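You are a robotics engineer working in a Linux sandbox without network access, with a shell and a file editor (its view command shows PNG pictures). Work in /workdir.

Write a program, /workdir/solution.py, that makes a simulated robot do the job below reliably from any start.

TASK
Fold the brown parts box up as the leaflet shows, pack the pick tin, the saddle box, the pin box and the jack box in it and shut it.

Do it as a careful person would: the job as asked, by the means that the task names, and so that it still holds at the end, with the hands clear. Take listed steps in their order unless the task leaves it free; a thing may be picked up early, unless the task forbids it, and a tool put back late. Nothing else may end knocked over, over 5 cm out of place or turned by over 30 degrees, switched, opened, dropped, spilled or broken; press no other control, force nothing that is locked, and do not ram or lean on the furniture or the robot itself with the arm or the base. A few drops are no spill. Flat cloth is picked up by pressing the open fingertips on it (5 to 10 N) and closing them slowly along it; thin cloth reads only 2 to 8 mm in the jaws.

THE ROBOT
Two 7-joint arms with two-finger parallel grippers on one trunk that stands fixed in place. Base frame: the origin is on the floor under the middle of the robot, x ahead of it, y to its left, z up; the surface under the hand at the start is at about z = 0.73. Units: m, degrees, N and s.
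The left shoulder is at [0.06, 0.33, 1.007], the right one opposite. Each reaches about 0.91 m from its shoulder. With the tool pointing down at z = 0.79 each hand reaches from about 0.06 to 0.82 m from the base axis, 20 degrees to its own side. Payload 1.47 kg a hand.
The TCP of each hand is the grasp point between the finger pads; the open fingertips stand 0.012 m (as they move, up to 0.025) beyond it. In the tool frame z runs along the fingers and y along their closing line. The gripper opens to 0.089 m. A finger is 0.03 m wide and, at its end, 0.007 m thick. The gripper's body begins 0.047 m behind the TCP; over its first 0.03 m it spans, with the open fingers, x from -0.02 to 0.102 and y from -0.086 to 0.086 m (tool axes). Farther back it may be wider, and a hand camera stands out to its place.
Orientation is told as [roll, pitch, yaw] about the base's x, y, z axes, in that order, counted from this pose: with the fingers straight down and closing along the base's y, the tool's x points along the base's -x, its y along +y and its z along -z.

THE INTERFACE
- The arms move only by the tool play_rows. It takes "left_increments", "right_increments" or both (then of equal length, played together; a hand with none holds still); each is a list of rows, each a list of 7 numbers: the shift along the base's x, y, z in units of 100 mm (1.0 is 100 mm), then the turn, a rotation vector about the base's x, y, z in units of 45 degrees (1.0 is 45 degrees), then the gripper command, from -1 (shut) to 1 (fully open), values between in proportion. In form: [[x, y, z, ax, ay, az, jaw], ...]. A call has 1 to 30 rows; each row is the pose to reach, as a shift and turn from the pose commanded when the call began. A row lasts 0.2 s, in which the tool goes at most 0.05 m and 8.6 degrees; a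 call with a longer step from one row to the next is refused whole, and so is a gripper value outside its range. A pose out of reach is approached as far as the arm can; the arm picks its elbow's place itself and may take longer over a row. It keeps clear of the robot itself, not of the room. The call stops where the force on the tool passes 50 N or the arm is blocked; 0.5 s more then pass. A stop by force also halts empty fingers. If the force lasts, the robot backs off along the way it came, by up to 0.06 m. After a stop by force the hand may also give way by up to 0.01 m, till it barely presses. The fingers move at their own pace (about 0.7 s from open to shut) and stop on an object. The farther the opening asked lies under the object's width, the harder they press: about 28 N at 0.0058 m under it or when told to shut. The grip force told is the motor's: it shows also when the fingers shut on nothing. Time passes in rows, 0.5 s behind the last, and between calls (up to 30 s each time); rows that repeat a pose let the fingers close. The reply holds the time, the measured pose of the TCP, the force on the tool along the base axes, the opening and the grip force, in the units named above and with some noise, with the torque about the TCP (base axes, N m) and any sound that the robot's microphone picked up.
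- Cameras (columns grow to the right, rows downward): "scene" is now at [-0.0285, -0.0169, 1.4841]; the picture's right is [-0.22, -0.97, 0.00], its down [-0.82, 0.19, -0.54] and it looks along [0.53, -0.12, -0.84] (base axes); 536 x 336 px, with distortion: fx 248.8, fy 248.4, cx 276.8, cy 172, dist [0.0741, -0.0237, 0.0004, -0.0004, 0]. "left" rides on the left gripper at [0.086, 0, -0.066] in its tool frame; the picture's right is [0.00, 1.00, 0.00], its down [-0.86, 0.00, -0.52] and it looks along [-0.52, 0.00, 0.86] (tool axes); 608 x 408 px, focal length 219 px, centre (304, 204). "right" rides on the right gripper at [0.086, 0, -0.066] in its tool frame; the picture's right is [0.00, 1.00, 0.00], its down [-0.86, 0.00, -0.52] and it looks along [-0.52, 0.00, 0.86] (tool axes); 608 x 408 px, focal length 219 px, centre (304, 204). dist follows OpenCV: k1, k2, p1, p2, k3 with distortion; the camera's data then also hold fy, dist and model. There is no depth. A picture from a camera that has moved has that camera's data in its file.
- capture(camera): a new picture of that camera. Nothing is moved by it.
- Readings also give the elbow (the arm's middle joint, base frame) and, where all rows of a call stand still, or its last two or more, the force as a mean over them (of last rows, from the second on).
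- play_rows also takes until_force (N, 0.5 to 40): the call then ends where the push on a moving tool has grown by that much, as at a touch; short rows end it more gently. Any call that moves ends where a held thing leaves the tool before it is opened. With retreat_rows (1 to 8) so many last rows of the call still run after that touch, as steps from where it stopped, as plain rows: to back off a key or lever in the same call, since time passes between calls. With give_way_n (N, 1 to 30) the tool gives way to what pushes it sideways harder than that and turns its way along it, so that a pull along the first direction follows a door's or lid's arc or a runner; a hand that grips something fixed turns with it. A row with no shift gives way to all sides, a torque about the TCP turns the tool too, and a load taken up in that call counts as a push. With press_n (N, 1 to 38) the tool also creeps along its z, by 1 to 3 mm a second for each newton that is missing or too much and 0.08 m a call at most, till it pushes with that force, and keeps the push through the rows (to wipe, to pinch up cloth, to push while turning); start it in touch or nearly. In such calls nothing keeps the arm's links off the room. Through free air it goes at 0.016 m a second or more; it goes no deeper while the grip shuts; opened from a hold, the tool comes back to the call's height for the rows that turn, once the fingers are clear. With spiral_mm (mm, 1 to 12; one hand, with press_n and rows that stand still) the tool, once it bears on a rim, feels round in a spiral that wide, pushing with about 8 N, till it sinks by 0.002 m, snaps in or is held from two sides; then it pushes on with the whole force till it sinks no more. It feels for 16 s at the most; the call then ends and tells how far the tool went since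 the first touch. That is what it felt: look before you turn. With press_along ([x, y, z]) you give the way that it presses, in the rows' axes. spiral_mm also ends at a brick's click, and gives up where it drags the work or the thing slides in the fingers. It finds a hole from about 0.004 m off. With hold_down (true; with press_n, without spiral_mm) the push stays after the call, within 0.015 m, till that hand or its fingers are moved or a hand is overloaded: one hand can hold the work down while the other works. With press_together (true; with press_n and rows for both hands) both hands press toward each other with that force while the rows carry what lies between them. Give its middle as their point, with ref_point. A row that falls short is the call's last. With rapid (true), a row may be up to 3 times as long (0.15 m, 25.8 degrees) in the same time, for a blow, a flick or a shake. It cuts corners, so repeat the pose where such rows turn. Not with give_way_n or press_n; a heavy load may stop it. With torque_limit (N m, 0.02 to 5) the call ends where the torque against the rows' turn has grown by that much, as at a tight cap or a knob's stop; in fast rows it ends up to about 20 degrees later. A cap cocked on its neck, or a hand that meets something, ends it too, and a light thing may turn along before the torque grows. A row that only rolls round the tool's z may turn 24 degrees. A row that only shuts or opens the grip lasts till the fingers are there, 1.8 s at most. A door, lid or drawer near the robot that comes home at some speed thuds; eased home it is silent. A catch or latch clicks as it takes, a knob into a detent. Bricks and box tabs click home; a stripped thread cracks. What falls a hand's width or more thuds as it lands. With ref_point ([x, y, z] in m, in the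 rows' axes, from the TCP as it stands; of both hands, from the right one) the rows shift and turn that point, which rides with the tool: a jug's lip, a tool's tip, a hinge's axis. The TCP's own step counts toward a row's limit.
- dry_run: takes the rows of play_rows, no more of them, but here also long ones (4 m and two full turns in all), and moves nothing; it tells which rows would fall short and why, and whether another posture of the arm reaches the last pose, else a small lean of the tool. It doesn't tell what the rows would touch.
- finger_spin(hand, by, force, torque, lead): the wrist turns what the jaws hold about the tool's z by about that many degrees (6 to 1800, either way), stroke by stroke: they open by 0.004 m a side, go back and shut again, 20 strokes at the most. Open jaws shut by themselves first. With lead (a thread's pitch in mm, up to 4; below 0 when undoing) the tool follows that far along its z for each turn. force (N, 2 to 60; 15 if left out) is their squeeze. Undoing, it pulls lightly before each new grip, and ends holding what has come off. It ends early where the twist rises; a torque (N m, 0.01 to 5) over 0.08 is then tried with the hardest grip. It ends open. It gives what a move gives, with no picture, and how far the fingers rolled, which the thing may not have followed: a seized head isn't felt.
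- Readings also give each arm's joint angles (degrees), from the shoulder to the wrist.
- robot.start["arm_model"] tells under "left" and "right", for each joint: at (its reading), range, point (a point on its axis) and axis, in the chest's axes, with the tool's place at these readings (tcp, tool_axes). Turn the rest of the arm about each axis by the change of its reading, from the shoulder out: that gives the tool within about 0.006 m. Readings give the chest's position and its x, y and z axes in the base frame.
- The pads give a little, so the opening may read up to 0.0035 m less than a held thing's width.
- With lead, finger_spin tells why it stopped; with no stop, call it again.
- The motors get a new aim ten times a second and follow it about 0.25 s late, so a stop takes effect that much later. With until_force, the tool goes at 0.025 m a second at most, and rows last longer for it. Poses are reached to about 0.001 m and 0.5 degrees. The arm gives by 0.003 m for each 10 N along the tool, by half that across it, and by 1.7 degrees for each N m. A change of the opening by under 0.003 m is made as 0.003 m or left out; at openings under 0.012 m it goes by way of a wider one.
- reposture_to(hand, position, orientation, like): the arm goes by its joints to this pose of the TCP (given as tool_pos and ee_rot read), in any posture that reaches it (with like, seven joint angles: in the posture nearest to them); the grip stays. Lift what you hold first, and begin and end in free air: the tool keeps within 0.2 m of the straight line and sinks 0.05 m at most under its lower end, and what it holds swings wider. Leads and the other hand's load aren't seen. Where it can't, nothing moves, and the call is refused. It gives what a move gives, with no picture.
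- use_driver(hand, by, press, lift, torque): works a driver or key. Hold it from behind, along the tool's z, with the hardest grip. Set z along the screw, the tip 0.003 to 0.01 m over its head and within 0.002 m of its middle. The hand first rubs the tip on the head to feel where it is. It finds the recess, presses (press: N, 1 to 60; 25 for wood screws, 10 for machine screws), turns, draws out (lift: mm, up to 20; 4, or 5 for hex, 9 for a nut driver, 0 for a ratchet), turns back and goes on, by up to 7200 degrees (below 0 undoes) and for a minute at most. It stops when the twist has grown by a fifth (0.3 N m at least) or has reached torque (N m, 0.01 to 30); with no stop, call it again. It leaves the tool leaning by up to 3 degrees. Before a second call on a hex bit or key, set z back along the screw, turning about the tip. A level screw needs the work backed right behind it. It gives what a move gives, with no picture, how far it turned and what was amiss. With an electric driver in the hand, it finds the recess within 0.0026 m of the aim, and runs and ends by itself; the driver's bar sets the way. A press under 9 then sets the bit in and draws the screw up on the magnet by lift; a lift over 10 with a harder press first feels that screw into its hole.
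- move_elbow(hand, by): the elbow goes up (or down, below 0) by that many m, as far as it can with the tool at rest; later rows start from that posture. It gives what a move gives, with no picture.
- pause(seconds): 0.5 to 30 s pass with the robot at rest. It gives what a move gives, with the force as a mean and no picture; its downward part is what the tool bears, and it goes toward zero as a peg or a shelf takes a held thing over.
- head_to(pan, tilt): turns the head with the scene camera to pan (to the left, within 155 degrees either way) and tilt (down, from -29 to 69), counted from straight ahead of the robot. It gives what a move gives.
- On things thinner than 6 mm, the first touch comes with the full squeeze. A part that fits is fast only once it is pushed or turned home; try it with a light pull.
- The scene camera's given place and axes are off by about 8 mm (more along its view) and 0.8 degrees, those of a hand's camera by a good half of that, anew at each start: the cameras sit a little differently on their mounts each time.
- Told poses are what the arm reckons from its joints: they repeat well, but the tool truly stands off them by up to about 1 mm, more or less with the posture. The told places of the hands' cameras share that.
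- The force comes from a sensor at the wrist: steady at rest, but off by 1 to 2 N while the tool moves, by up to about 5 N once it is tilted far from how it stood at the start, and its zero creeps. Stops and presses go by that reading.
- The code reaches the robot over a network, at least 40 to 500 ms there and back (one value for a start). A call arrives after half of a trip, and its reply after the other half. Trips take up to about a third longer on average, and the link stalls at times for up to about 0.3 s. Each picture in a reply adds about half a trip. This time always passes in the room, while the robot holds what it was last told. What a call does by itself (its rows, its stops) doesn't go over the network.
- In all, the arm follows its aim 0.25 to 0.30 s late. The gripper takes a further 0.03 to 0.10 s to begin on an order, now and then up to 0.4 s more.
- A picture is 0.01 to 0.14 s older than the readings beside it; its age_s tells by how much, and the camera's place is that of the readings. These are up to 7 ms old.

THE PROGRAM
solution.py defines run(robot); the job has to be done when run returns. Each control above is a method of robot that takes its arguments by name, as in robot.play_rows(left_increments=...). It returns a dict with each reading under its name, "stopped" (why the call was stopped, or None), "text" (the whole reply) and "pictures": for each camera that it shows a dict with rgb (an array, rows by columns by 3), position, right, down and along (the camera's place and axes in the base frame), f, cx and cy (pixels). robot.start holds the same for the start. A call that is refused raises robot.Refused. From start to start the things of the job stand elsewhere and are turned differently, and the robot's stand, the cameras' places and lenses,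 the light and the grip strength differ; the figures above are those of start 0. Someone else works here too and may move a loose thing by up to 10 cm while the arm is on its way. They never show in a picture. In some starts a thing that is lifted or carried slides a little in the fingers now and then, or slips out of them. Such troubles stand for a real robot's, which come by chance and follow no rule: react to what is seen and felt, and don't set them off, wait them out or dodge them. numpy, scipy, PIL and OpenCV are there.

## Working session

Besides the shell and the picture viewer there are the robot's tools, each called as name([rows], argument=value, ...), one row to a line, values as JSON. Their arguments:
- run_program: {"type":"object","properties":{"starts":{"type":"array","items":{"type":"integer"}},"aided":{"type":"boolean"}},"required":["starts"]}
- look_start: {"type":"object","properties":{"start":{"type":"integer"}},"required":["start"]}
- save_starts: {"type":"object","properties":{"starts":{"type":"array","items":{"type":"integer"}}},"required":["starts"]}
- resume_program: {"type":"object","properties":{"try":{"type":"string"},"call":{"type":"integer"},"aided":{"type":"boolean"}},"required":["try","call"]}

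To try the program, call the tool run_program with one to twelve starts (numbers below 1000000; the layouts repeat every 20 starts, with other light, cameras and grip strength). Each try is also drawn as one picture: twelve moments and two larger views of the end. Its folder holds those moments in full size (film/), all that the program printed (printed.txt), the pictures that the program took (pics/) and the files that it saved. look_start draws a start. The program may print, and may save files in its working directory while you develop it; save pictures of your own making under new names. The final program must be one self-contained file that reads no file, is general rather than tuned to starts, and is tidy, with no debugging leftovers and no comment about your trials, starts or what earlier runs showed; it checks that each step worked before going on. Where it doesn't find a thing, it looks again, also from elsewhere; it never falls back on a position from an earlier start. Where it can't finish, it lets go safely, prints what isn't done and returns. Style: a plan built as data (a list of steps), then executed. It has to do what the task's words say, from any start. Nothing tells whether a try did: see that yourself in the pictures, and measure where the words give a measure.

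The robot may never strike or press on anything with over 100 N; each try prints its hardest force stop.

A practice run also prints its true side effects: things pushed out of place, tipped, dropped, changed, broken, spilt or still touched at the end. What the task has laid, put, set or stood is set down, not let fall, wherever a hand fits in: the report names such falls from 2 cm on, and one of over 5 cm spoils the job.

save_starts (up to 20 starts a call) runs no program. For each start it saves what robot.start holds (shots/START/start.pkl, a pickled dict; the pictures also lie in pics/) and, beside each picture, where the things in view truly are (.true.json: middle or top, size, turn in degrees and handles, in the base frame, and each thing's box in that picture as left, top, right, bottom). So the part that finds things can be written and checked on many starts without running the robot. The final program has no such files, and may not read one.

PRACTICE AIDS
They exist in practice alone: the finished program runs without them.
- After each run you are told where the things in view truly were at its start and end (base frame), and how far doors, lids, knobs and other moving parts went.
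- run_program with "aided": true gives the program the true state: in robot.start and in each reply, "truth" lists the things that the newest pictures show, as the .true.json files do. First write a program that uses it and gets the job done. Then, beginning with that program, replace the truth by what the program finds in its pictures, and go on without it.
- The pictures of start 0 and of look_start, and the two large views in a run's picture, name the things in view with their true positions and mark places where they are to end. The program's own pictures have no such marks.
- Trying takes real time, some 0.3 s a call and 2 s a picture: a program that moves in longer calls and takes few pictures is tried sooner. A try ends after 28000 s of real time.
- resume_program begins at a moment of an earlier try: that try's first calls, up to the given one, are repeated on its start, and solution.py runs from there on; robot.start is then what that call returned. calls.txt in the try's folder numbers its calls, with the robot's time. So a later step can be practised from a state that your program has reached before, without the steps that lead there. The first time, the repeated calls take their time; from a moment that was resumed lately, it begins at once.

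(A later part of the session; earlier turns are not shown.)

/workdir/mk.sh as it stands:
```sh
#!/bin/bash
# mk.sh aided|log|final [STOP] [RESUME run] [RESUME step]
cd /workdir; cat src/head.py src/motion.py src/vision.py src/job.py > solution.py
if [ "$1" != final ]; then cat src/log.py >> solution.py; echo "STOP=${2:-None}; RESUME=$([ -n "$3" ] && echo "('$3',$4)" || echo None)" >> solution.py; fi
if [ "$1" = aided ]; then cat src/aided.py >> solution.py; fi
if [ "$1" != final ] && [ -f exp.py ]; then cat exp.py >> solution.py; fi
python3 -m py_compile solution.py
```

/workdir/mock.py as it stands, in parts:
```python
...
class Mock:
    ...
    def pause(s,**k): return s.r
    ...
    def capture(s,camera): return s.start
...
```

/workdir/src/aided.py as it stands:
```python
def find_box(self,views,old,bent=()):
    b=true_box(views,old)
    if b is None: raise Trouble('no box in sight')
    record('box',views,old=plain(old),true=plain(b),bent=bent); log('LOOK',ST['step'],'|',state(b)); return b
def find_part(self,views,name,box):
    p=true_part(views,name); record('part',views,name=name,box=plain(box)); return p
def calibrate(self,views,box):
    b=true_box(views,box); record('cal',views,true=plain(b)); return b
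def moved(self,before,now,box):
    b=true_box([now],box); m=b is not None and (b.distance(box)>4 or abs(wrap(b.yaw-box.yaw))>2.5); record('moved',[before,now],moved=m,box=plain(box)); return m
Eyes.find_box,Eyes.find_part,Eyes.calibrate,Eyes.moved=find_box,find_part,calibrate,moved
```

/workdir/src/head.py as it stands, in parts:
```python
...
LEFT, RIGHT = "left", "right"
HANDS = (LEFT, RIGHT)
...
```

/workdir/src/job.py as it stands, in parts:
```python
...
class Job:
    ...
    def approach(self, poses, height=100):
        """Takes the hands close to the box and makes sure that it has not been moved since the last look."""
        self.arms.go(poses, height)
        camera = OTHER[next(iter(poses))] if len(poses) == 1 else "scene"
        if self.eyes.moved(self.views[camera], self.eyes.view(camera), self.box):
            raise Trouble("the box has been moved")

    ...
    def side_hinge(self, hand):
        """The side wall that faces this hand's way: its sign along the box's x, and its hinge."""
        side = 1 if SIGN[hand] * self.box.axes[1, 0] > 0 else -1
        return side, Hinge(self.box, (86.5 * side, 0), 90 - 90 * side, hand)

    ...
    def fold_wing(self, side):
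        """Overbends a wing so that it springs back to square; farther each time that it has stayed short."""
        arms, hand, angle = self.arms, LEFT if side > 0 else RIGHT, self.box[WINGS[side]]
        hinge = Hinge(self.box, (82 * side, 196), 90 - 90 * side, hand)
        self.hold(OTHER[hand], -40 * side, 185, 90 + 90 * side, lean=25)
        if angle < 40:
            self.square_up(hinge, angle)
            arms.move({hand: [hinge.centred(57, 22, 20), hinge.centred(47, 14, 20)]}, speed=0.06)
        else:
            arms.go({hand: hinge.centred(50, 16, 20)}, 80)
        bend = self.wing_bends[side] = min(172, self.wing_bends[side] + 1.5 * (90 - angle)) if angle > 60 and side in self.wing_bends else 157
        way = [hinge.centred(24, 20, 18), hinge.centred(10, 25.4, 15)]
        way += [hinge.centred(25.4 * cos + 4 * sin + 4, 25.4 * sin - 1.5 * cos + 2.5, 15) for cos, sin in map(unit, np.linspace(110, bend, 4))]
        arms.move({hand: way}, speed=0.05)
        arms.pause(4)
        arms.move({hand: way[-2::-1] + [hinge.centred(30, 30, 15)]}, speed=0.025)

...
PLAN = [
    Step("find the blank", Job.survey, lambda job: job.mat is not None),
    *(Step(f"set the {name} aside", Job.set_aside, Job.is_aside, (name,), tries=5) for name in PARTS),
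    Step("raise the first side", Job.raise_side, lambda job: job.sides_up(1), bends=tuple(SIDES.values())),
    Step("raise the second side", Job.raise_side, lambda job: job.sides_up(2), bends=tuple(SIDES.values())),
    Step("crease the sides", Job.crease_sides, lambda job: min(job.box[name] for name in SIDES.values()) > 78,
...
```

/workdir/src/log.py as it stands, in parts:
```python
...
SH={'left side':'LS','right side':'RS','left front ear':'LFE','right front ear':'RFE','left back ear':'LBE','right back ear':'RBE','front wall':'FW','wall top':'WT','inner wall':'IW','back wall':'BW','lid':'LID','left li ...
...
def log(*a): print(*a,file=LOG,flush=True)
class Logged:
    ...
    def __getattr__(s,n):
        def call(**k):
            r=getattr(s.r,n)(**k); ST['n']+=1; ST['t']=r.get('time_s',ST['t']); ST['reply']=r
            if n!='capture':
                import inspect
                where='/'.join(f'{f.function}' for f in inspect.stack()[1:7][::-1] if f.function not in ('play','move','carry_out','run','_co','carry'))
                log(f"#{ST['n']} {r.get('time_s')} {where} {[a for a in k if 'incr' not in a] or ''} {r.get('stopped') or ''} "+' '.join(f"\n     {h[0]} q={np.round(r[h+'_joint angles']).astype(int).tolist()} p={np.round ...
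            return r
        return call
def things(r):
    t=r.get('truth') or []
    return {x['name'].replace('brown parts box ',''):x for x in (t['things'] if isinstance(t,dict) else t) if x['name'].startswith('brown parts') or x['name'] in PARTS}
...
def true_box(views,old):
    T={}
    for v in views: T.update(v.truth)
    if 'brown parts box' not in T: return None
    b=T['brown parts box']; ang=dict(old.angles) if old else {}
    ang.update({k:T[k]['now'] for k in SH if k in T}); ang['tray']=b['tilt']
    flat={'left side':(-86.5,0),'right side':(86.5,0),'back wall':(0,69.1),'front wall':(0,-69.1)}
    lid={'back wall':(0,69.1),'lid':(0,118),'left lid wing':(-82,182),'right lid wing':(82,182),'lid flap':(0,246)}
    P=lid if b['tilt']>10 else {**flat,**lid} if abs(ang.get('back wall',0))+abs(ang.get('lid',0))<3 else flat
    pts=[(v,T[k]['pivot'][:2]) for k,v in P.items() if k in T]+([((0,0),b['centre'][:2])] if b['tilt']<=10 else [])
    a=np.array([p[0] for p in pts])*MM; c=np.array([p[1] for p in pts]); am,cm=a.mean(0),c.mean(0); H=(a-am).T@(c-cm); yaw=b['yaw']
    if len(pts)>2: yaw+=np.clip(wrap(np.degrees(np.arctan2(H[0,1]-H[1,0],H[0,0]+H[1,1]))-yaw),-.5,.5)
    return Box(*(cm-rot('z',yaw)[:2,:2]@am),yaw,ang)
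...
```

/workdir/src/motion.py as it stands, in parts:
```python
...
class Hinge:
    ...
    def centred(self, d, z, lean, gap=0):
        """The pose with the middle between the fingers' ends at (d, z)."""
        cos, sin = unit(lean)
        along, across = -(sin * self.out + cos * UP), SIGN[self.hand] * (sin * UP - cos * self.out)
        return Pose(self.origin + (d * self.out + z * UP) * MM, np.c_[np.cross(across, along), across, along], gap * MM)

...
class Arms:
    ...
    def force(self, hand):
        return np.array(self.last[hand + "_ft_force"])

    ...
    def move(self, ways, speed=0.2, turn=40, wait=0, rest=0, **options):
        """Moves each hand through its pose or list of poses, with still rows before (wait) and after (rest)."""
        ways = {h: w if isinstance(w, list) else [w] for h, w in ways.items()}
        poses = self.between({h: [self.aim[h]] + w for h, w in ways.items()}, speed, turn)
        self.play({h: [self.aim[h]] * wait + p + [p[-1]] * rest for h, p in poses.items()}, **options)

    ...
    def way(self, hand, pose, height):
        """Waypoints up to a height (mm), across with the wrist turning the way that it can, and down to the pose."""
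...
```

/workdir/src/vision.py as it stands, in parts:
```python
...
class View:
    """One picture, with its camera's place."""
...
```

```bash
cd /workdir && python3 - <<'E'
import pickle
R=pickle.load(open('runs/057_start0/rec.pkl','rb'))
for r in [r for r in R if r['kind']=='box'][-6:]:
    print(r['step'],r['calls'])
    for t in r['truth']: print('   ',len(t),[k for k in t])
E
grep -A40 "== set the jack" runs/057_start0/log.txt | cut -c1-170 | head -44
```

```text
crease the sides [(186, 'scene'), (187, 'left'), (188, 'right')]
    14 ['brown parts box', 'pick tin', 'inside', 'saddle box', 'pin box', 'jack box', 'right back ear', 'left back ear', 'left lid wing', 'right lid wing', 'right side', 'left side', 'right front ear', 'left front ear']
    14 ['brown parts box', 'pick tin', 'inside', 'saddle box', 'pin box', 'jack box', 'right back ear', 'left back ear', 'left lid wing', 'right lid wing', 'right side', 'left side', 'right front ear', 'left front ear']
    14 ['brown parts box', 'pick tin', 'inside', 'saddle box', 'pin box', 'jack box', 'right back ear', 'left back ear', 'left lid wing', 'right lid wing', 'right side', 'left side', 'right front ear', 'left front ear']
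turn the front to the right hand [(197, 'scene'), (198, 'left'), (199, 'right')]
    15 ['brown parts box', 'pick tin', 'inside', 'saddle box', 'pin box', 'jack box', 'right front ear', 'inner wall', 'lid flap', 'wall top', 'front wall', 'right lid wing', 'lid', 'right side', 'left front ear']
    15 ['brown parts box', 'pick tin', 'inside', 'saddle box', 'pin box', 'jack box', 'right front ear', 'inner wall', 'lid flap', 'wall top', 'front wall', 'right lid wing', 'lid', 'right side', 'left front ear']
    15 ['brown parts box', 'pick tin', 'inside', 'saddle box', 'pin box', 'jack box', 'right front ear', 'inner wall', 'lid flap', 'wall top', 'front wall', 'right lid wing', 'lid', 'right side', 'left front ear']
fold the back ears in [(216, 'scene'), (217, 'left'), (218, 'right')]
    15 ['brown parts box', 'pick tin', 'inside', 'saddle box', 'pin box', 'jack box', 'right front ear', 'inner wall', 'lid flap', 'wall top', 'front wall', 'right lid wing', 'lid', 'right side', 'left front ear']
    15 ['brown parts box', 'pick tin', 'inside', 'saddle box', 'pin box', 'jack box', 'right front ear', 'inner wall', 'lid flap', 'wall top', 'front wall', 'right lid wing', 'lid', 'right side', 'left front ear']
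    15 ['brown parts box', 'pick tin', 'inside', 'saddle box', 'pin box', 'jack box', 'right front ear', 'inner wall', 'lid flap', 'wall top', 'front wall', 'right lid wing', 'lid', 'right side', 'left front ear']
fold the back ears in [(235, 'scene'), (236, 'left'), (237, 'right')]
    15 ['brown parts box', 'pick tin', 'inside', 'saddle box', 'pin box', 'jack box', 'right front ear', 'lid flap', 'inner wall', 'wall top', 'front wall', 'right lid wing', 'lid', 'right side', 'left front ear']
    15 ['brown parts box', 'pick tin', 'inside', 'saddle box', 'pin box', 'jack box', 'right front ear', 'lid flap', 'inner wall', 'wall top', 'front wall', 'right lid wing', 'lid', 'right side', 'left front ear']
    15 ['brown parts box', 'pick tin', 'inside', 'saddle box', 'pin box', 'jack box', 'right front ear', 'lid flap', 'inner wall', 'wall top', 'front wall', 'right lid wing', 'lid', 'right side', 'left front ear']
fold the back ears in [(254, 'scene'), (255, 'left'), (256, 'right')]
    15 ['brown parts box', 'pick tin', 'inside', 'saddle box', 'pin box', 'jack box', 'right front ear', 'lid flap', 'inner wall', 'wall top', 'front wall', 'right lid wing', 'lid', 'right side', 'left front ear']
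    15 ['brown parts box', 'pick tin', 'inside', 'saddle box', 'pin box', 'jack box', 'right front ear', 'lid flap', 'inner wall', 'wall top', 'front wall', 'right lid wing', 'lid', 'right side', 'left front ear']
    15 ['brown parts box', 'pick tin', 'inside', 'saddle box', 'pin box', 'jack box', 'right front ear', 'lid flap', 'inner wall', 'wall top', 'front wall', 'right lid wing', 'lid', 'right side', 'left front ear']
fold the back ears in [(273, 'scene'), (274, 'left'), (275, 'right')]
    15 ['brown parts box', 'pick tin', 'inside', 'saddle box', 'pin box', 'jack box', 'right front ear', 'lid flap', 'inner wall', 'wall top', 'front wall', 'right lid wing', 'lid', 'right side', 'left front ear']
    15 ['brown parts box', 'pick tin', 'inside', 'saddle box', 'pin box', 'jack box', 'right front ear', 'lid flap', 'inner wall', 'wall top', 'front wall', 'right lid wing', 'lid', 'right side', 'left front ear']
    15 ['brown parts box', 'pick tin', 'inside', 'saddle box', 'pin box', 'jack box', 'right front ear', 'lid flap', 'inner wall', 'wall top', 'front wall', 'right lid wing', 'lid', 'right side', 'left front ear']
== set the jack box aside (after call 63)
#64 101.3 set_aside/pick_up/go   
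     r q=[-8, -4, 14, 151, 2, 33, -69] p=[415.9, -292.9, 811.8] f=[0.7, 0.5, 0.0] o=73.6 
#66 103.0 set_aside/pick_up   
     r q=[-8, 7, 13, 152, -4, 21, -64] p=[416.3, -293.1, 752.8] f=[0.3, -0.3, 0.3] o=68.4 
#67 104.2 set_aside/pick_up   
     r q=[-8, 6, 14, 152, -4, 22, -65] p=[415.8, -293.0, 757.7] f=[-0.1, 0.1, -0.2] o=45.6 
#68 105.8 let_go   
     r q=[-8, -4, 14, 151, 2, 32, -68] p=[416.1, -292.7, 807.5] f=[0.1, 0.0, 0.1] o=45.6 
#69 107.0 look/withdraw   
     r q=[-7, -12, 14, 149, 4, 43, -70] p=[415.8, -293.0, 857.7] f=[0.4, 0.2, -0.1] o=45.6 
#70 110.4 look/withdraw/go   
     l q=[1, 5, 2, 112, 22, 64, -7] p=[551.8, 234.0, 972.0] f=[0.9, 0.7, 0.5] o=0.0 
     r q=[-15, 5, 15, 112, 21, 65, -10] p=[552.6, -263.0, 972.5] f=[0.1, -0.3, 0.1] o=0.0 
#71 111.6 look/straighten ['hand', 'position', 'orientation', 'like']  
     r q=[-2, 5, 2, 112, 22, 65, -11] p=[552.3, -262.7, 972.6] f=[-0.1, 0.1, 0.0] o=0.0 
LOOK set the jack box aside | (424,-0,-104) 
#75 115.5 set_aside/pick_up/go   
     r q=[8, -7, 10, 154, 2, 33, -60] p=[389.9, -227.3, 811.6] f=[0.4, 0.0, 0.1] o=74.0 
#77 117.2 set_aside/pick_up   
     r q=[7, 5, 10, 154, -2, 21, -56] p=[390.5, -227.0, 753.8] f=[0.4, 0.0, -0.1] o=69.6 
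#78 118.4 set_aside/pick_up   
     r q=[7, 4, 10, 154, -2, 21, -57] p=[390.8, -227.3, 757.5] f=[0.2, -0.1, -0.1] o=54.0 
#79 120.8 set_aside/go   
     r q=[-6, 19, 4, 126, -2, 34, -90] p=[539.4, -344.8, 781.6] f=[0.2, 0.3, -0.2] o=54.0 
#80 121.8 set_aside/put_down   
     r q=[-6, 21, 4, 126, -2, 32, -90] p=[539.4, -345.2, 765.8] f=[-0.4, -0.1, -0.1] o=54.0 
#81 122.9 set_aside/put_down   
     r q=[-5, 22, 4, 127, -3, 31, -90] p=[539.4, -345.0, 757.4] f=[0.4, -0.3, 0.0] o=54.0 
#82 124.1 set_aside/put_down   
     r q=[-5, 23, 4, 127, -3, 30, -90] p=[539.3, -345.1, 753.8] f=[0.4, 0.1, 0.1] o=67.6 
#83 125.4 set_aside/put_down   
     r q=[-6, 15, 4, 126, -2, 39, -90] p=[539.4, -345.4, 813.8] f=[0.8, 0.0, 0.3] o=67.6 
#84 129.1 look/withdraw/go   
     l q=[1, 5, 2, 112, 22, 64, -7] p=[551.8, 234.1, 972.1] f=[0.8, 0.5, 0.4] o=0.0 
     r q=[-4, 5, 4, 112, 22, 65, -10] p=[551.6, -261.8, 973.5] f=[0.5, 0.0, -0.4] o=0.0 
LOOK set the jack box aside | (424,-0,-104) 
== raise the first side (after call 87)
#88 133.1 raise_side/hold/approach/go   
     l q=[22, 19, 18, 134, 28, 18, 102] p=[423.3, 7.8, 772.1] f=[0.8, 0.5, 0.5] o=0.0 
#90 135.2 raise_side/hold   
```

```bash
cd /workdir && python3 - <<'E'
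import pickle
R=pickle.load(open('runs/057_start0/rec.pkl','rb'))
for r in R:
    if r['calls'][0][0]<80 and r['calls'][0][0]>55: print(r['kind'],r.get('name'),r['calls'],[t.get('jack box',{}).get('centre') for t in r['truth']])
E
ls runs/057_start0/pics | sed -n 40,70p | tr '\n' ' '; sed -n 62,70p runs/057_start0/calls.txt; python3 - <<'E'
import cv2,numpy as np
d='/workdir/runs/057_start0/pics/'
import glob
f=lambda n:cv2.resize(cv2.imread(glob.glob(d+f'{n:03d}_*.png')[0]),(608,408))
cv2.imwrite('/workdir/v/a.png',np.vstack([np.hstack([f(n) for n in r]) for r in ((61,62,63),(65,76,89),(273,274,275))]))
E
```

```text
box None [(61, 'scene'), (62, 'left'), (63, 'right')] [[0.416, -0.293, 0.739], [0.416, -0.293, 0.739], [0.416, -0.293, 0.739]]
part pick tin [(61, 'scene'), (62, 'left'), (63, 'right')] [[0.416, -0.293, 0.739], [0.416, -0.293, 0.739], [0.416, -0.293, 0.739]]
part jack box [(61, 'scene'), (62, 'left'), (63, 'right')] [[0.416, -0.293, 0.739], [0.416, -0.293, 0.739], [0.416, -0.293, 0.739]]
part saddle box [(61, 'scene'), (62, 'left'), (63, 'right')] [[0.416, -0.293, 0.739], [0.416, -0.293, 0.739], [0.416, -0.293, 0.739]]
part pin box [(61, 'scene'), (62, 'left'), (63, 'right')] [[0.416, -0.293, 0.739], [0.416, -0.293, 0.739], [0.416, -0.293, 0.739]]
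part jack box [(65, 'right')] [[0.416, -0.293, 0.739]]
box None [(72, 'scene'), (73, 'left'), (74, 'right')] [[0.391, -0.227, 0.739], [0.391, -0.227, 0.739], [0.391, -0.227, 0.739]]
part jack box [(72, 'scene'), (73, 'left'), (74, 'right')] [[0.391, -0.227, 0.739], [0.391, -0.227, 0.739], [0.391, -0.227, 0.739]]
part saddle box [(72, 'scene'), (73, 'left'), (74, 'right')] [[0.391, -0.227, 0.739], [0.391, -0.227, 0.739], [0.391, -0.227, 0.739]]
part pin box [(72, 'scene'), (73, 'left'), (74, 'right')] [[0.391, -0.227, 0.739], [0.391, -0.227, 0.739], [0.391, -0.227, 0.739]]
part pick tin [(72, 'scene'), (73, 'left'), (74, 'right')] [[0.391, -0.227, 0.739], [0.391, -0.227, 0.739], [0.391, -0.227, 0.739]]
part jack box [(76, 'right')] [[0.391, -0.227, 0.739]]
060_scene.png 061_left.json 061_left.png 062_right.json 062_right.png 064_right.json 064_right.png 076_scene.json 076_scene.png 077_left.json 077_left.png 078_right.json 078_right.png 080_right.json 080_right.png 089_scene.json 089_scene.png 090_left.json 090_left.png 091_right.json 091_right.png 093_right.json 093_right.png 104_scene.json 104_scene.png 105_left.json 105_left.png 106_right.json 106_right.png 108_right.json 108_right.png 62 97.6 s capture
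63 97.8 s capture
64 101.3 s play_rows
65 101.3 s capture
66 103.0 s play_rows
67 104.2 s play_rows
68 105.8 s play_rows
69 107.0 s play_rows
70 110.4 s play_rowsTraceback (most recent call last):
  File "<stdin>", line 5, in <module>
  File "<stdin>", line 4, in <lambda>
IndexError: list index out of range
```

View /workdir/v/a.png

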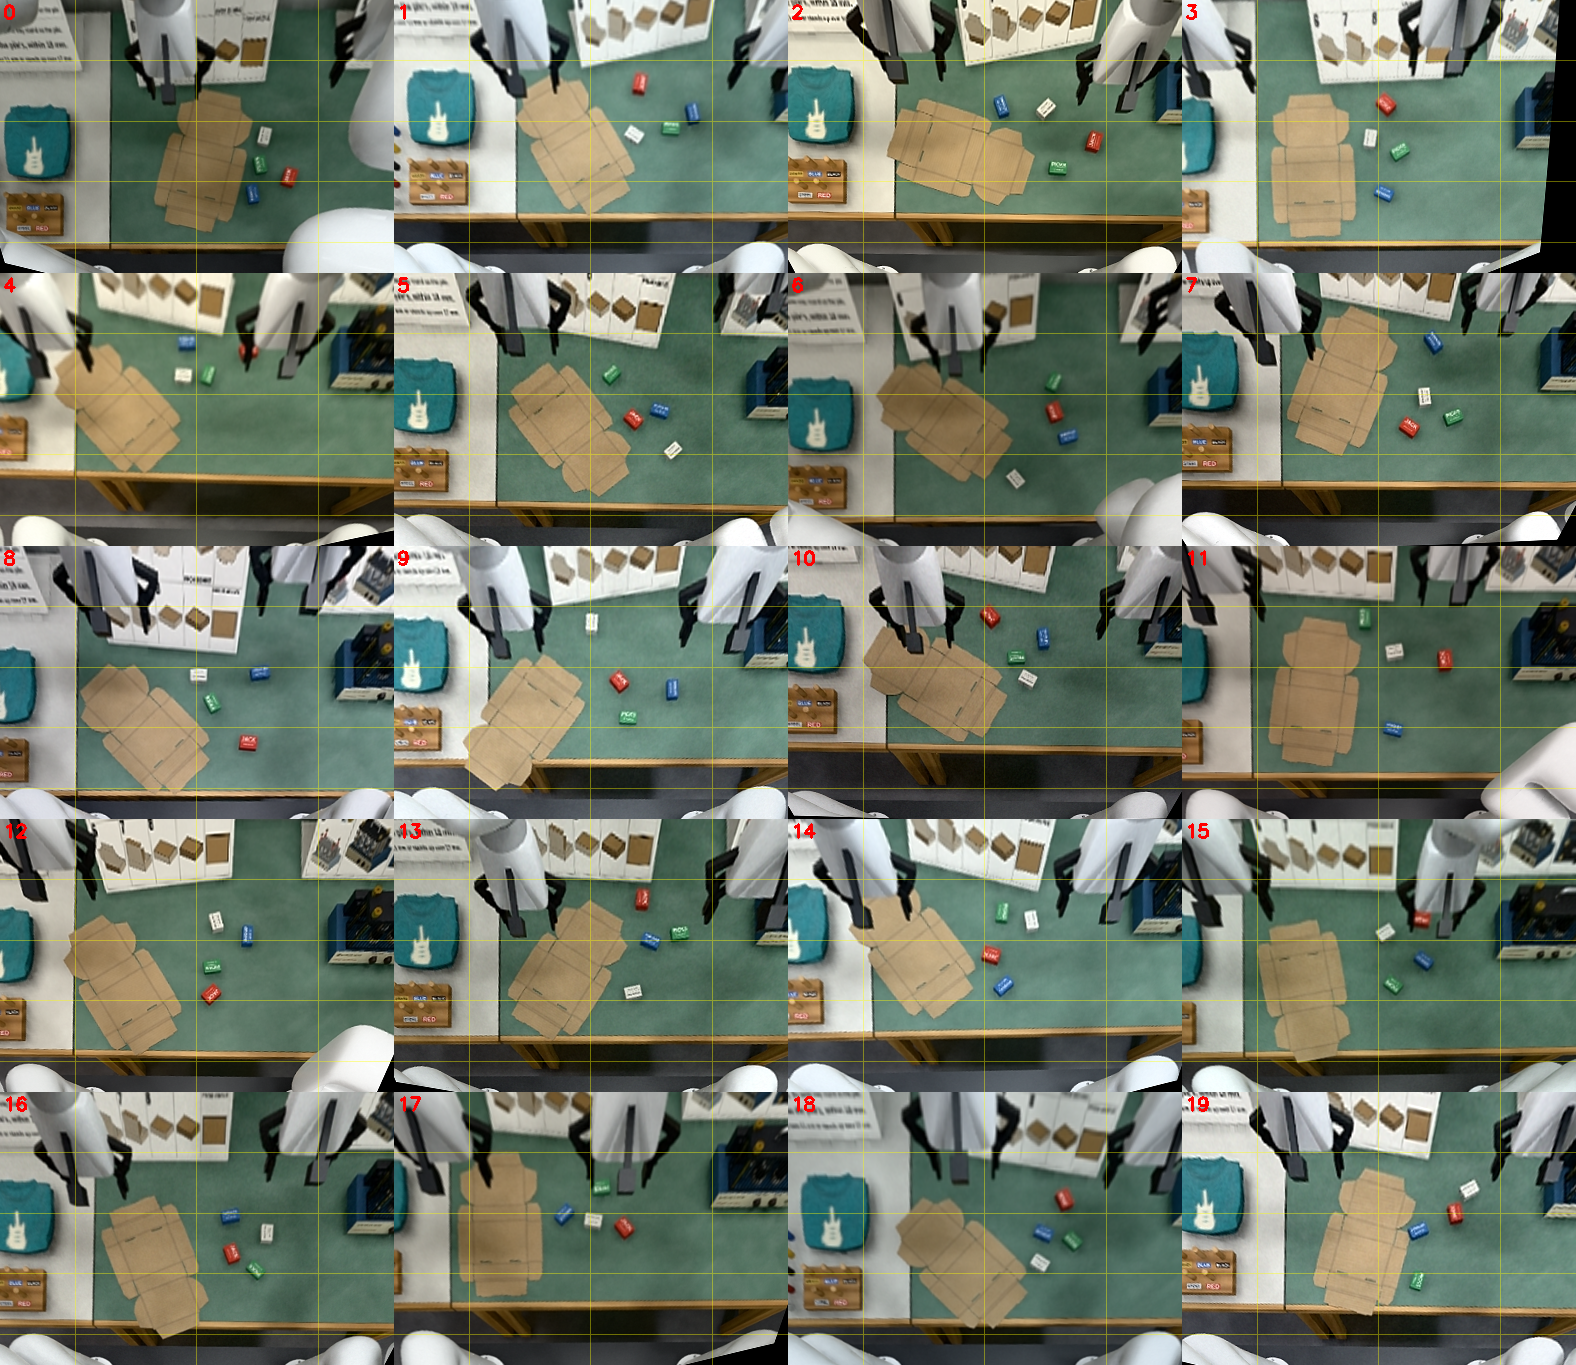

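```bash
cd /workdir && cat > dv.py <<'E'
"offline helpers"
import sys,pickle,json,glob,types,os,numpy as np,cv2
np.set_printoptions(precision=1,suppress=True,linewidth=200)
S=types.ModuleType('S'); exec(compile(''.join(open(f'/workdir/src/{n}.py').read() for n in ('head','motion','vision','job')),'S','exec'),S.__dict__)
class Run:
    def __init__(s,name):
        s.dir=glob.glob(f'/workdir/runs/{int(name):03d}_*')[0]; s.rec=pickle.load(open(s.dir+'/rec.pkl','rb'))
        calls=[int(l.split()[0]) for l in open(s.dir+'/calls.txt') if l.split() and l.split()[-1]=='capture']
        files=sorted((f for f in glob.glob(s.dir+'/pics/*.png') if not os.path.basename(f).startswith('000')),key=lambda f:int(os.path.basename(f).split('_')[0]))
        s.files=dict(zip(calls[::-1],files[::-1])); s.cache={}
    def picture(s,call):
        f=s.files[call]; p=json.load(open(f[:-4]+'.json')); p['rgb']=cv2.imread(f)[...,::-1].copy(); return p
    def view(s,call,cam,eyes=None):
        assert s.files[call].endswith(cam+'.png'),(call,cam,s.files[call])
        return S.View(cam,s.picture(call),*([eyes.mounts[cam]] if eyes else []))
    def views(s,r,eyes=None): return [s.view(*c,eyes) for c in r['calls']]
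def sheet(ims,cols,out='/workdir/v/a.png',size=(608,408)):
    ims=[cv2.resize(i,size,interpolation=cv2.INTER_CUBIC) for i in ims]; ims+=[ims[0]*0]*(-len(ims)%cols)
    cv2.imwrite(out,np.vstack([np.hstack(ims[i:i+cols]) for i in range(0,len(ims),cols)]))
E
python3 - <<'E'
from dv import *
r=Run(57); print(len(r.files))
sheet([cv2.imread(r.files[c]) for c in (61,62,63,65,76,89,273,274,275)],3)
E
```

```text
75
```

View /workdir/v/a.png

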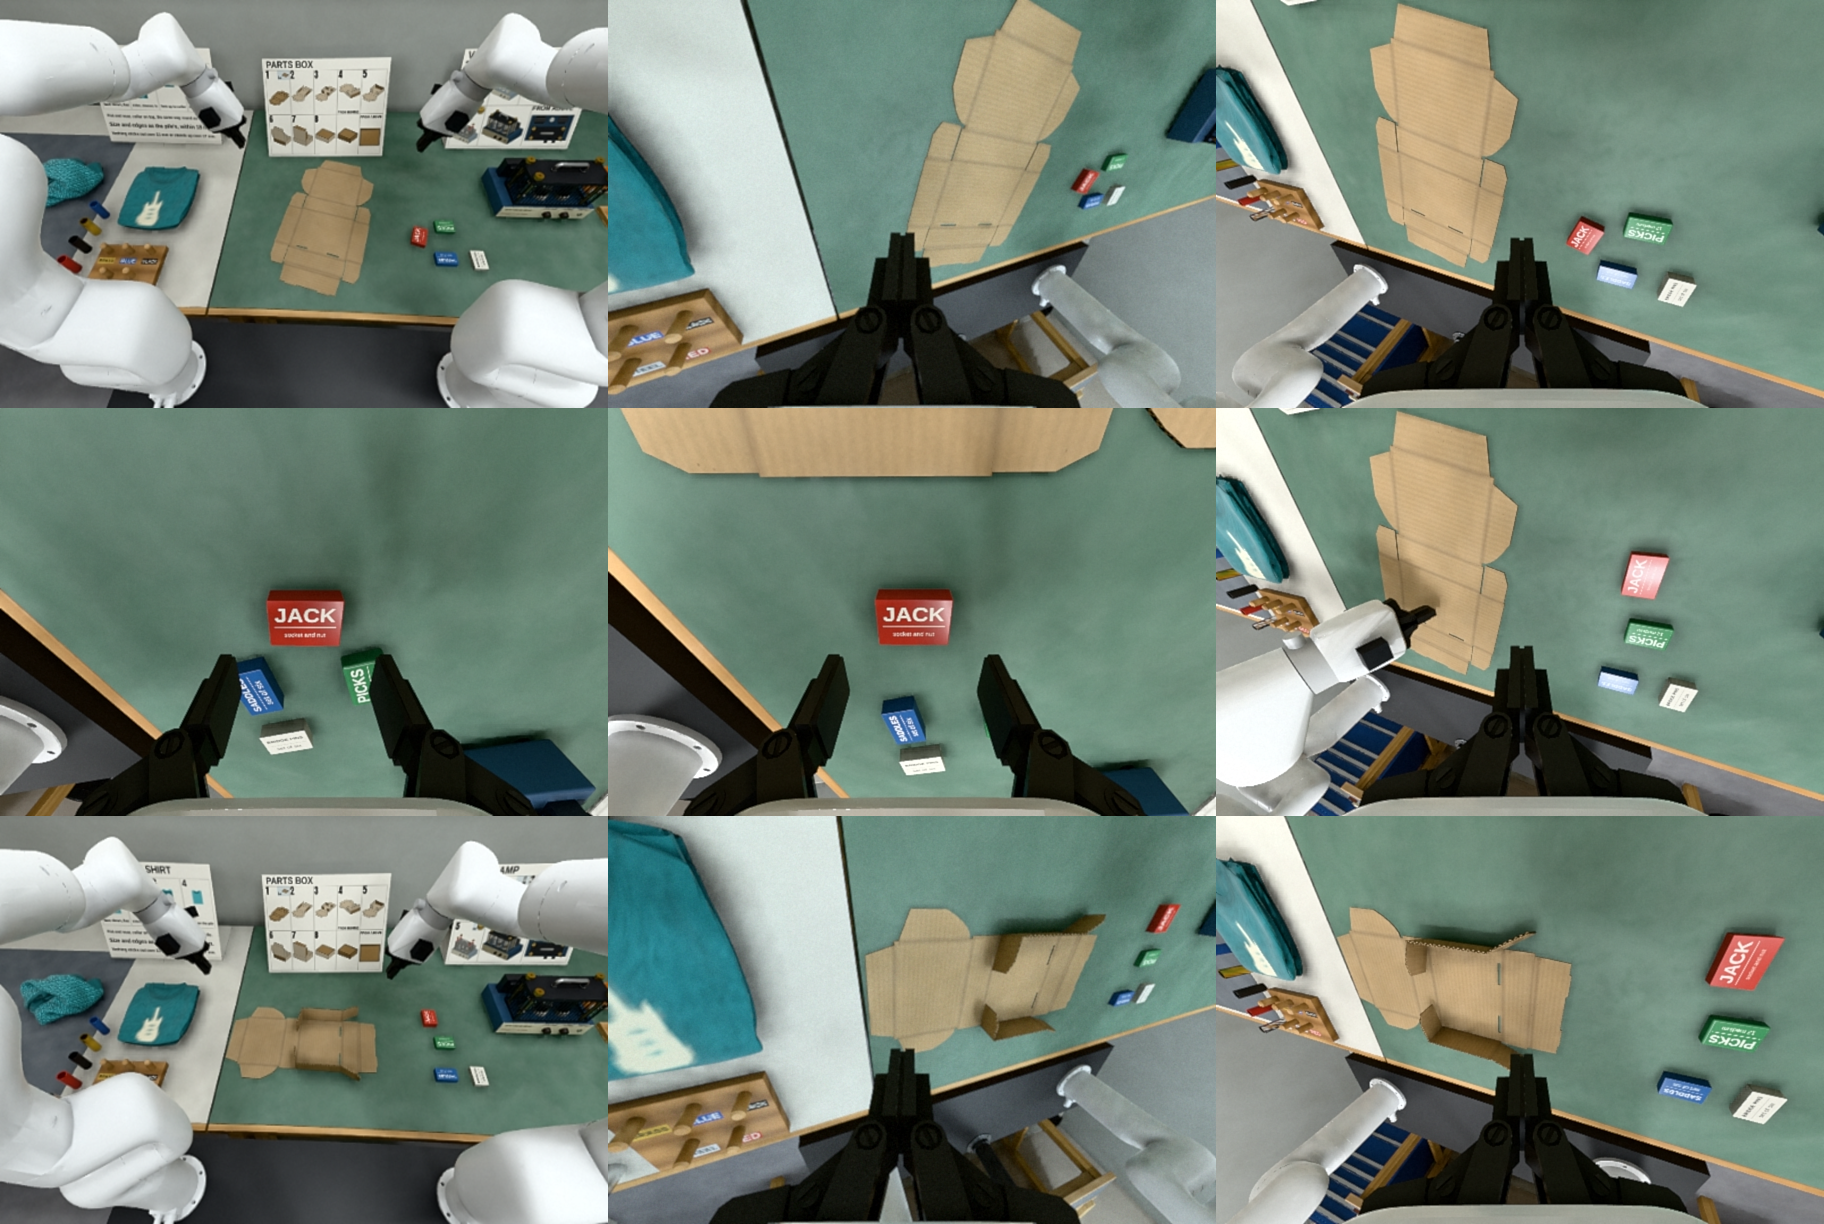

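```bash
cd /workdir && grep "^==" runs/057_start0/log.txt; cat > exp.py <<'E'
def tr(job,tag=''):
    r=job.robot.capture(camera='scene'); T=things(r); b=T['brown parts box']
    print(tag,[round(c*1e3) for c in b['centre']],b['yaw'],' '.join(f"{v}={T[k]['now']:.0f}" for k,v in SH.items() if k in T and abs(T[k]['now'])>2),job.arms.force(LEFT),job.arms.force(RIGHT))
def crease_sides(self):
    arms, hinges = self.arms, {h: self.side_hinge(h)[1] for h in HANDS}
    def along(points): return {h: [hinge.centred(d, z, 15) for d, z in points] for h, hinge in hinges.items()}
    path = [(35, 26), (12, 34), (-10, 35), (-24, 32), (-29, 28), (-36.5, 18.5)]
    self.approach({h: way[0] for h, way in along([(60, 22)]).items()}, 80)
    for p in path: arms.move(along([p]), speed=0.06); print('truth' in arms.last,end=' '); tr(self,p)
    arms.pause(7); tr(self)
    for p in [(-33,23),(-29,28),(-24,32),(-17,34),(-10,35),(0,35),(12,34),(40,32)]: arms.move(along([p]), speed=0.025); tr(self,p)
PLAN[7]=PLAN[7]._replace(act=crease_sides,tries=1)
E
./mk.sh aided 8 057_start0 7
```

```text
== find the blank (after call 0)
== set the saddle box aside (after call 24)
== set the pin box aside (after call 37)
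== set the pick tin aside (after call 50)
== set the jack box aside (after call 63)
== raise the first side (after call 87)
== raise the second side (after call 113)
== crease the sides (after call 139)
== turn the front to the right hand (after call 188)
== fold the back ears in (after call 199)
```

resume_program(try="057_start0", call=139, aided=true)

```text
start 0: the program ran to its end; ended at 257 s after 45 calls; force stops 0; side effects: none; picture: runs/058_start0/film.png
truly, at the start (base frame, m): brown parts box middle [0.424, 0.0, 0.731], turned -104.0 degrees; pick tin middle [0.458, -0.197, 0.738], turned 12.0 degrees; brown parts box inside top [0.425, -0.001, 0.733], turned -104.0 degrees; saddle box middle [0.362, -0.173, 0.738], turned 10.0 degrees; pin box middle [0.55, -0.21, 0.738], turned -13.0 degrees; jack box middle [0.416, -0.293, 0.739], turned -17.0 degrees; brown parts box left side middle [0.45, 0.108, 0.731], turned to 0.0 degrees (shut 90.0, open 0.0); brown parts box left back ear middle [0.541, 0.085, 0.731], turned to 0.0 degrees (shut 90.0, open 0.0); brown parts box back wall middle [0.515, -0.022, 0.731], turned to -0.0 degrees (shut 90.0, open 0.0); brown parts box left front ear middle [0.358, 0.13, 0.731], turned to -0.0 degrees (shut 90.0, open 0.0); brown parts box front wall middle [0.332, 0.022, 0.731], turned to -0.0 degrees (shut 90.0, open 0.0); brown parts box wall top middle [0.305, 0.029, 0.731], turned to -0.0 degrees (shut 90.0, open 0.0); thumb nut middle [0.508, -0.572, 0.896], turned -90.0 degrees; brown parts box left lid wing middle [0.627, 0.053, 0.731], turned to 0.0 degrees (shut 90.0, open 0.0); brown parts box lid middle [0.601, -0.044, 0.731], turned to -0.0 degrees (shut 90.0, open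 0.0); brown parts box right side middle [0.397, -0.108, 0.731], turned to 0.0 degrees (shut 90.0, open 0.0)
truly, at the end (base frame, m): brown parts box middle [0.403, 0.016, 0.731], turned -90.0 degrees; pick tin middle [0.452, -0.374, 0.738], turned 90.0 degrees; brown parts box inside top [0.405, 0.016, 0.733], turned -90.0 degrees; saddle box middle [0.349, -0.355, 0.738], turned 90.0 degrees; pin box middle [0.349, -0.444, 0.738], turned 0.0 degrees; jack box middle [0.539, -0.344, 0.739], turned 0.0 degrees; brown parts box right back ear middle [0.494, -0.082, 0.756], turned to -28.0 degrees (shut 90.0, open 0.0); brown parts box left back ear middle [0.496, 0.11, 0.756], turned to -12.5 degrees (shut 90.0, open 0.0); brown parts box right lid wing middle [0.589, -0.084, 0.732], turned to 0.3 degrees (shut 90.0, open 0.0); brown parts box left lid wing middle [0.589, 0.117, 0.732], turned to 0.4 degrees (shut 90.0, open 0.0); brown parts box right side middle [0.404, -0.07, 0.756], turned to 91.6 degrees (shut 90.0, open 0.0); brown parts box left side middle [0.403, 0.104, 0.756], turned to 87.3 degrees (shut 90.0, open 0.0); folded teal t-shirt middle [0.533, 0.533, 0.761], turned -89.0 degrees; brown parts box right front ear middle [0.312, -0.083, 0.756], turned to -27.8 degrees (shut 90.0, open 0.0); brown parts box back wall middle [0.497, 0.016, 0.731], turned to -0.0 degrees (shut 90.0, open 0.0); brown parts box lid middle [0.586, 0.017, 0.731], turned to 0.0 degrees (shut 90.0, open 0.0)
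truly, parts that move: brown parts box left side turns from 90 (shut) to 0 (open) degrees: 0 at the start, 0 to 148.4 on the way, 87.3 at the end; brown parts box left back ear turns from 90 (shut) to 0 (open) degrees: 0 at the start, -28.4 to 0.1 on the way, -12.5 at the end; brown parts box back wall turns from 90 (shut) to 0 (open) degrees: -0 at the start, -0.2 to 0.5 on the way, -0 at the end; brown parts box left front ear turns from 90 (shut) to 0 (open) degrees: -0 at the start, -27.9 to 0.3 on the way, -12.3 at the end; brown parts box front wall turns from 90 (shut) to 0 (open) degrees: -0 at the start, -0 to 0.3 on the way, 0.1 at the end; brown parts box wall top turns from 90 (shut) to 0 (open) degrees: -0 at the start, -0 to -0 on the way, 0 at the end; brown parts box left lid wing turns from 90 (shut) to 0 (open) degrees: 0 at the start, 0 to 0.4 on the way, 0.4 at the end; brown parts box lid turns from 90 (shut) to 0 (open) degrees: -0 at the start, -0.1 to 0.1 on the way, 0 at the end
True (35, 26) [403, 16, 732] -90.0 LS=44 RS=65 [0.9 2.2 1.4] [ 0.  -1.7  0.5]
True (12, 34) [403, 8, 734] -90.0 LS=67 RS=105 [-0.5  5.   6.3] [ 0.5 -3.3 -0.1]
True (-10, 35) [403, 8, 731] -90.0 LS=96 RS=129 [-1.1  3.  11.7] [ 0.4 -3.1  0.5]
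True (-24, 32) [403, 14, 731] -90.0 LS=125 RS=137 RFE=-2 RBE=-2 [0.9 2.7 2.3] [ 0.6 -4.   2.6]
True (-29, 28) [404, 16, 731] -89.0 LS=136 RS=140 RFE=-6 RBE=-6 [0.5 4.7 2.4] [-0.9 -5.8  7.7]
True (-36.5, 18.5) [404, 16, 731] -89.0 LS=142 RS=146 LFE=-7 RFE=-16 LBE=-7 RBE=-16 [-5.3 14.1 17.2] [ -6.7 -18.3  26.3]
 [404, 16, 731] -89.0 LS=148 RS=156 LFE=-28 RFE=-57 LBE=-28 RBE=-57 [-1.6  8.3  8.5] [ 0.8 -6.   4.7]
(-33, 23) [404, 16, 731] -90.0 LS=146 RS=152 LFE=-26 RFE=-50 LBE=-26 RBE=-51 [1.2 3.1 2.7] [ 1.3 -1.1  2.1]
(-29, 28) [404, 15, 731] -90.0 LS=137 RS=146 LFE=-12 RFE=-34 LBE=-12 RBE=-35 [0.6 0.7 2. ] [0.5 0.1 2.3]
(-24, 32) [404, 15, 731] -90.0 LS=128 RS=139 LFE=-12 RFE=-28 LBE=-12 RBE=-28 [0.8 1.5 0.4] [ 0.6 -1.   0.1]
(-17, 34) [404, 15, 731] -90.0 LS=118 RS=130 LFE=-12 RFE=-28 LBE=-12 RBE=-28 [0.2 0.2 1.8] [ 1.  -0.3  1.1]
(-10, 35) [403, 15, 731] -90.0 LS=110 RS=122 LFE=-12 RFE=-28 LBE=-12 RBE=-28 [-0.3 -0.7  5. ] [ 0.9 -0.5  0. ]
(0, 35) [403, 15, 731] -90.0 LS=99 RS=110 LFE=-12 RFE=-28 LBE=-12 RBE=-28 [-1.8 -0.7  9. ] [ 0.8 -0.3  0.6]
(12, 34) [403, 16, 731] -90.0 LS=87 RS=95 LFE=-12 RFE=-28 LBE=-12 RBE=-28 [0.5 0.2 0.2] [ 0.3  0.2 -0.1]
(40, 32) [403, 16, 731] -90.0 LS=87 RS=92 LFE=-12 RFE=-28 LBE=-12 RBE=-28 [0.5 0.1 0.2] [ 0.3  0.2 -0.1]
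sim 257 calls 184
```

```bash
cd /workdir && grep -A2 "crease_sides" runs/058_start0/log.txt | grep -v "^--" | cut -c1-150 | sed -n 1,48p; cat runs/057_start0/log.txt | awk '/== crease the sides/,/== turn the/' | grep -A2 "crease_sides " | cut -c1-140 | head -24
```

```text
#146 225.8 crease_sides/approach/go   
     l q=[-6, 5, 28, 151, 32, 23, -9] p=[402.4, 174.1, 775.3] f=[0.6, 0.3, 0.4] o=0.0 
     r q=[-7, 8, 34, 149, 28, 20, 0] p=[402.6, -131.3, 775.4] f=[0.3, 0.0, -0.1] o=0.0 
#148 227.1 crease_sides   
     l q=[-4, 5, 29, 150, 31, 22, -4] p=[402.3, 148.8, 780.4] f=[0.9, 2.2, 1.4] o=0.0 
     r q=[-4, 9, 34, 148, 25, 19, 6] p=[402.8, -107.1, 779.3] f=[0.0, -1.7, 0.5] o=0.0 
#150 228.4 crease_sides   
     l q=[-2, 5, 29, 148, 29, 23, 1] p=[403.3, 127.3, 789.9] f=[-0.5, 5.0, 6.3] o=0.0 
     r q=[-1, 9, 34, 146, 22, 20, 12] p=[402.5, -84.9, 787.1] f=[0.5, -3.3, -0.1] o=0.0 
#152 229.5 crease_sides   
     l q=[0, 6, 30, 146, 27, 23, 6] p=[403.9, 103.2, 793.8] f=[-1.1, 3.0, 11.7] o=0.0 
     r q=[2, 10, 33, 144, 19, 20, 17] p=[402.5, -63.0, 788.7] f=[0.4, -3.1, 0.5] o=0.0 
#154 230.6 crease_sides   
     l q=[2, 8, 30, 146, 25, 21, 9] p=[402.5, 90.3, 786.0] f=[0.9, 2.7, 2.3] o=0.0 
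     r q=[4, 12, 32, 142, 17, 19, 20] p=[403.1, -48.3, 787.0] f=[0.6, -4.0, 2.6] o=0.0 
#156 231.6 crease_sides   
     l q=[3, 10, 30, 145, 24, 20, 10] p=[402.5, 85.7, 781.6] f=[0.5, 4.7, 2.4] o=0.0 
     r q=[5, 13, 32, 142, 16, 19, 21] p=[403.8, -44.5, 784.9] f=[-0.9, -5.8, 7.7] o=0.0 
#158 232.7 crease_sides   
     l q=[4, 11, 29, 145, 22, 19, 12] p=[402.7, 82.3, 778.0] f=[-5.3, 14.1, 17.2] o=0.0 
     r q=[6, 14, 31, 141, 14, 18, 22] p=[403.8, -41.1, 781.0] f=[-6.7, -18.3, 26.3] o=0.0 
#160 240.3 <module>/crease_sides/pause ['seconds']  
     l q=[4, 12, 29, 145, 22, 19, 12] p=[403.2, 80.0, 774.5] f=[-1.6, 8.3, 8.5] o=0.0 
     r q=[7, 16, 30, 141, 14, 17, 23] p=[404.0, -37.2, 774.3] f=[0.8, -6.0, 4.7] o=0.0 
#162 241.4 crease_sides   
     l q=[4, 11, 30, 145, 23, 19, 11] p=[403.0, 81.2, 776.7] f=[1.2, 3.1, 2.7] o=0.0 
     r q=[6, 15, 31, 141, 14, 17, 22] p=[403.6, -38.6, 777.7] f=[1.3, -1.1, 2.1] o=0.0 
#164 242.6 crease_sides   
     l q=[3, 10, 30, 145, 24, 20, 10] p=[402.9, 84.6, 781.9] f=[0.6, 0.7, 2.0] o=0.0 
     r q=[5, 14, 32, 142, 16, 18, 21] p=[402.2, -42.8, 781.6] f=[0.5, 0.1, 2.3] o=0.0 
#166 243.7 crease_sides   
     l q=[2, 8, 30, 146, 25, 21, 9] p=[402.5, 89.7, 785.4] f=[0.8, 1.5, 0.4] o=0.0 
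     r q=[4, 12, 32, 142, 17, 19, 20] p=[402.2, -47.6, 785.6] f=[0.6, -1.0, 0.1] o=0.0 
#168 244.8 crease_sides   
     l q=[1, 8, 30, 146, 26, 22, 7] p=[402.5, 96.4, 788.0] f=[0.2, 0.2, 1.8] o=0.0 
     r q=[3, 11, 33, 143, 18, 20, 18] p=[403.2, -55.3, 788.5] f=[1.0, -0.3, 1.1] o=0.0 
#170 245.9 crease_sides   
     l q=[0, 6, 30, 147, 27, 22, 5] p=[402.5, 103.0, 790.3] f=[-0.3, -0.7, 5.0] o=0.0 
     r q=[2, 11, 33, 144, 19, 20, 17] p=[402.6, -61.8, 788.4] f=[0.9, -0.5, 0.0] o=0.0 
#172 247.0 crease_sides   
     l q=[-1, 5, 30, 147, 28, 23, 3] p=[402.8, 112.0, 792.0] f=[-1.8, -0.7, 9.0] o=0.0 
     r q=[0, 10, 34, 144, 21, 20, 14] p=[403.0, -72.5, 788.7] f=[0.8, -0.3, 0.6] o=0.0 
#174 248.3 crease_sides   
     l q=[-2, 5, 29, 148, 29, 23, 1] p=[402.6, 125.4, 787.4] f=[0.5, 0.2, 0.2] o=0.0 
     r q=[-1, 9, 34, 146, 23, 20, 11] p=[402.7, -84.2, 787.3] f=[0.3, 0.2, -0.1] o=0.0 
#176 250.3 crease_sides   
     l q=[-4, 4, 28, 150, 31, 24, -5] p=[402.5, 154.0, 785.0] f=[0.5, 0.1, 0.2] o=0.0 
     r q=[-4, 7, 34, 148, 26, 21, 5] p=[403.0, -111.8, 785.0] f=[0.3, 0.2, -0.1] o=0.0 
#142 224.9 crease_sides   
     l q=[3, 11, 29, 145, 22, 19, 12] p=[404.0, 83.4, 779.0] f=[-4.7, 14.9, 16.7] o=0.0 
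     r q=[6, 14, 31, 140, 14, 20, 22] p=[404.5, -40.4, 782.0] f=[-6.1, -17.7, 25.7] o=0.0 
--
#144 235.7 crease_sides   
     l q=[-2, 4, 30, 148, 30, 24, 0] p=[403.9, 126.6, 792.2] f=[-3.5, 1.5, 11.1] o=0.0 
     r q=[-1, 9, 34, 145, 22, 21, 12] p=[402.7, -83.1, 786.9] f=[0.5, -0.2, -0.3] o=0.0 
#145 236.9 crease_sides   
     l q=[-4, 4, 28, 150, 31, 24, -4] p=[403.1, 154.8, 784.9] f=[0.2, 0.3, 0.0] o=0.0 
     r q=[-4, 7, 34, 147, 25, 22, 5] p=[402.8, -111.4, 785.0] f=[0.8, 0.5, -0.1] o=0.0 
--
#155 249.9 crease_sides   
     l q=[6, 11, 28, 144, 24, 19, 11] p=[403.8, 78.9, 777.7] f=[-3.8, 12.6, 15.5] o=0.0 
     r q=[8, 15, 29, 140, 16, 19, 20] p=[405.5, -42.6, 776.1] f=[-4.4, -12.2, 13.9] o=0.0 
--
#157 260.7 crease_sides   
     l q=[0, 4, 28, 148, 31, 23, 0] p=[403.4, 122.4, 792.6] f=[-3.6, 0.6, 11.4] o=0.0 
     r q=[1, 9, 31, 145, 24, 21, 9] p=[405.2, -87.0, 787.0] f=[0.8, 0.4, -0.1] o=0.0 
#158 261.9 crease_sides   
     l q=[-2, 4, 26, 150, 32, 23, -5] p=[402.3, 151.3, 785.3] f=[0.7, 0.0, 0.1] o=0.0 
     r q=[-2, 7, 31, 147, 27, 22, 3] p=[406.5, -114.7, 785.0] f=[0.4, 0.2, -0.1] o=0.0 
--
#168 274.7 crease_sides   
     l q=[7, 10, 26, 145, 24, 19, 12] p=[404.2, 82.9, 777.6] f=[-3.4, 12.1, 13.8] o=0.0 
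```

```bash
cd /workdir && rm exp.py && python3 - <<'E'
s=open('src/job.py').read()
s=s.replace("""        path = [(35, 26), (12, 34), (-10, 35), (-24, 32), (-29, 28), (-36.5, 18.5)]
        self.approach({h: way[0] for h, way in along([(60, 22)]).items()}, 80)
        arms.move(along(path), speed=0.06)
        arms.pause(7)
        arms.move(along(path[-2:0:-1]), speed=0.025)
        arms.move(along([(40, 32)]), speed=0.06)
""","""        path = [(35, 18), (14, 21), (0, 23), (-12, 26), (-22, 28), (-29, 27), (-35.5, 20)]
        self.approach({h: way[0] for h, way in along([(62, 18)]).items()}, 80)
        arms.move(along(path), speed=0.05)
        arms.pause(7)
        arms.move(along(path[-2::-1]), speed=0.03)
""")
s=s.replace("""        way = [hinge.centred(24, 20, 18), hinge.centred(10, 25.4, 15)]
        way += [hinge.centred(25.4 * cos + 4 * sin + 4, 25.4 * sin - 1.5 * cos + 2.5, 15) for cos, sin in map(unit, np.linspace(110, bend, 4))]
""","""        way = [hinge.centred(26, 13, 18), hinge.centred(12, 15, 15)]
        for radius, (cos, sin) in zip((17, 22, 25.4, 25.4), map(unit, np.linspace(110, bend, 4))):
            way.append(hinge.centred(radius * cos + 4 * sin + 4, radius * sin - 1.5 * cos + 2.5, 15))
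""")
s=s.replace("arms.move({hand: way[-2::-1] + [hinge.centred(30, 30, 15)]}, speed=0.025)","arms.move({hand: way[-2::-1]}, speed=0.025)")
open('src/job.py','w').write(s)
s=open('src/log.py').read()
s=s.replace("""            if n!='capture':
""","""            T=things(r); ch={k:T[k]['now'] for k in SH if k in T and abs(T[k]['now']-KNOWN.get(k,0))>1.5}; KNOWN.update({k:T[k]['now'] for k in SH if k in T})
            if n!='capture':
""").replace("""'joints allow'))} or ''))
""","""'joints allow'))} or ''))
            if ch: log('     T '+' '.join(f'{SH[k]}={v:.0f}' for k,v in ch.items()),[round(c*1e3) for c in T['brown parts box']['centre']]+[T['brown parts box']['yaw'],T['brown parts box']['tilt']] if 'brown parts box' in T else '')
""").replace("REC=[];","REC=[]; KNOWN={};").replace("ang=dict(old.angles) if old else {}","ang=dict(old.angles) if old else {}; ang.update(KNOWN)")
open('src/log.py','w').write(s)
E
./mk.sh aided
```

```text
(no output)
```

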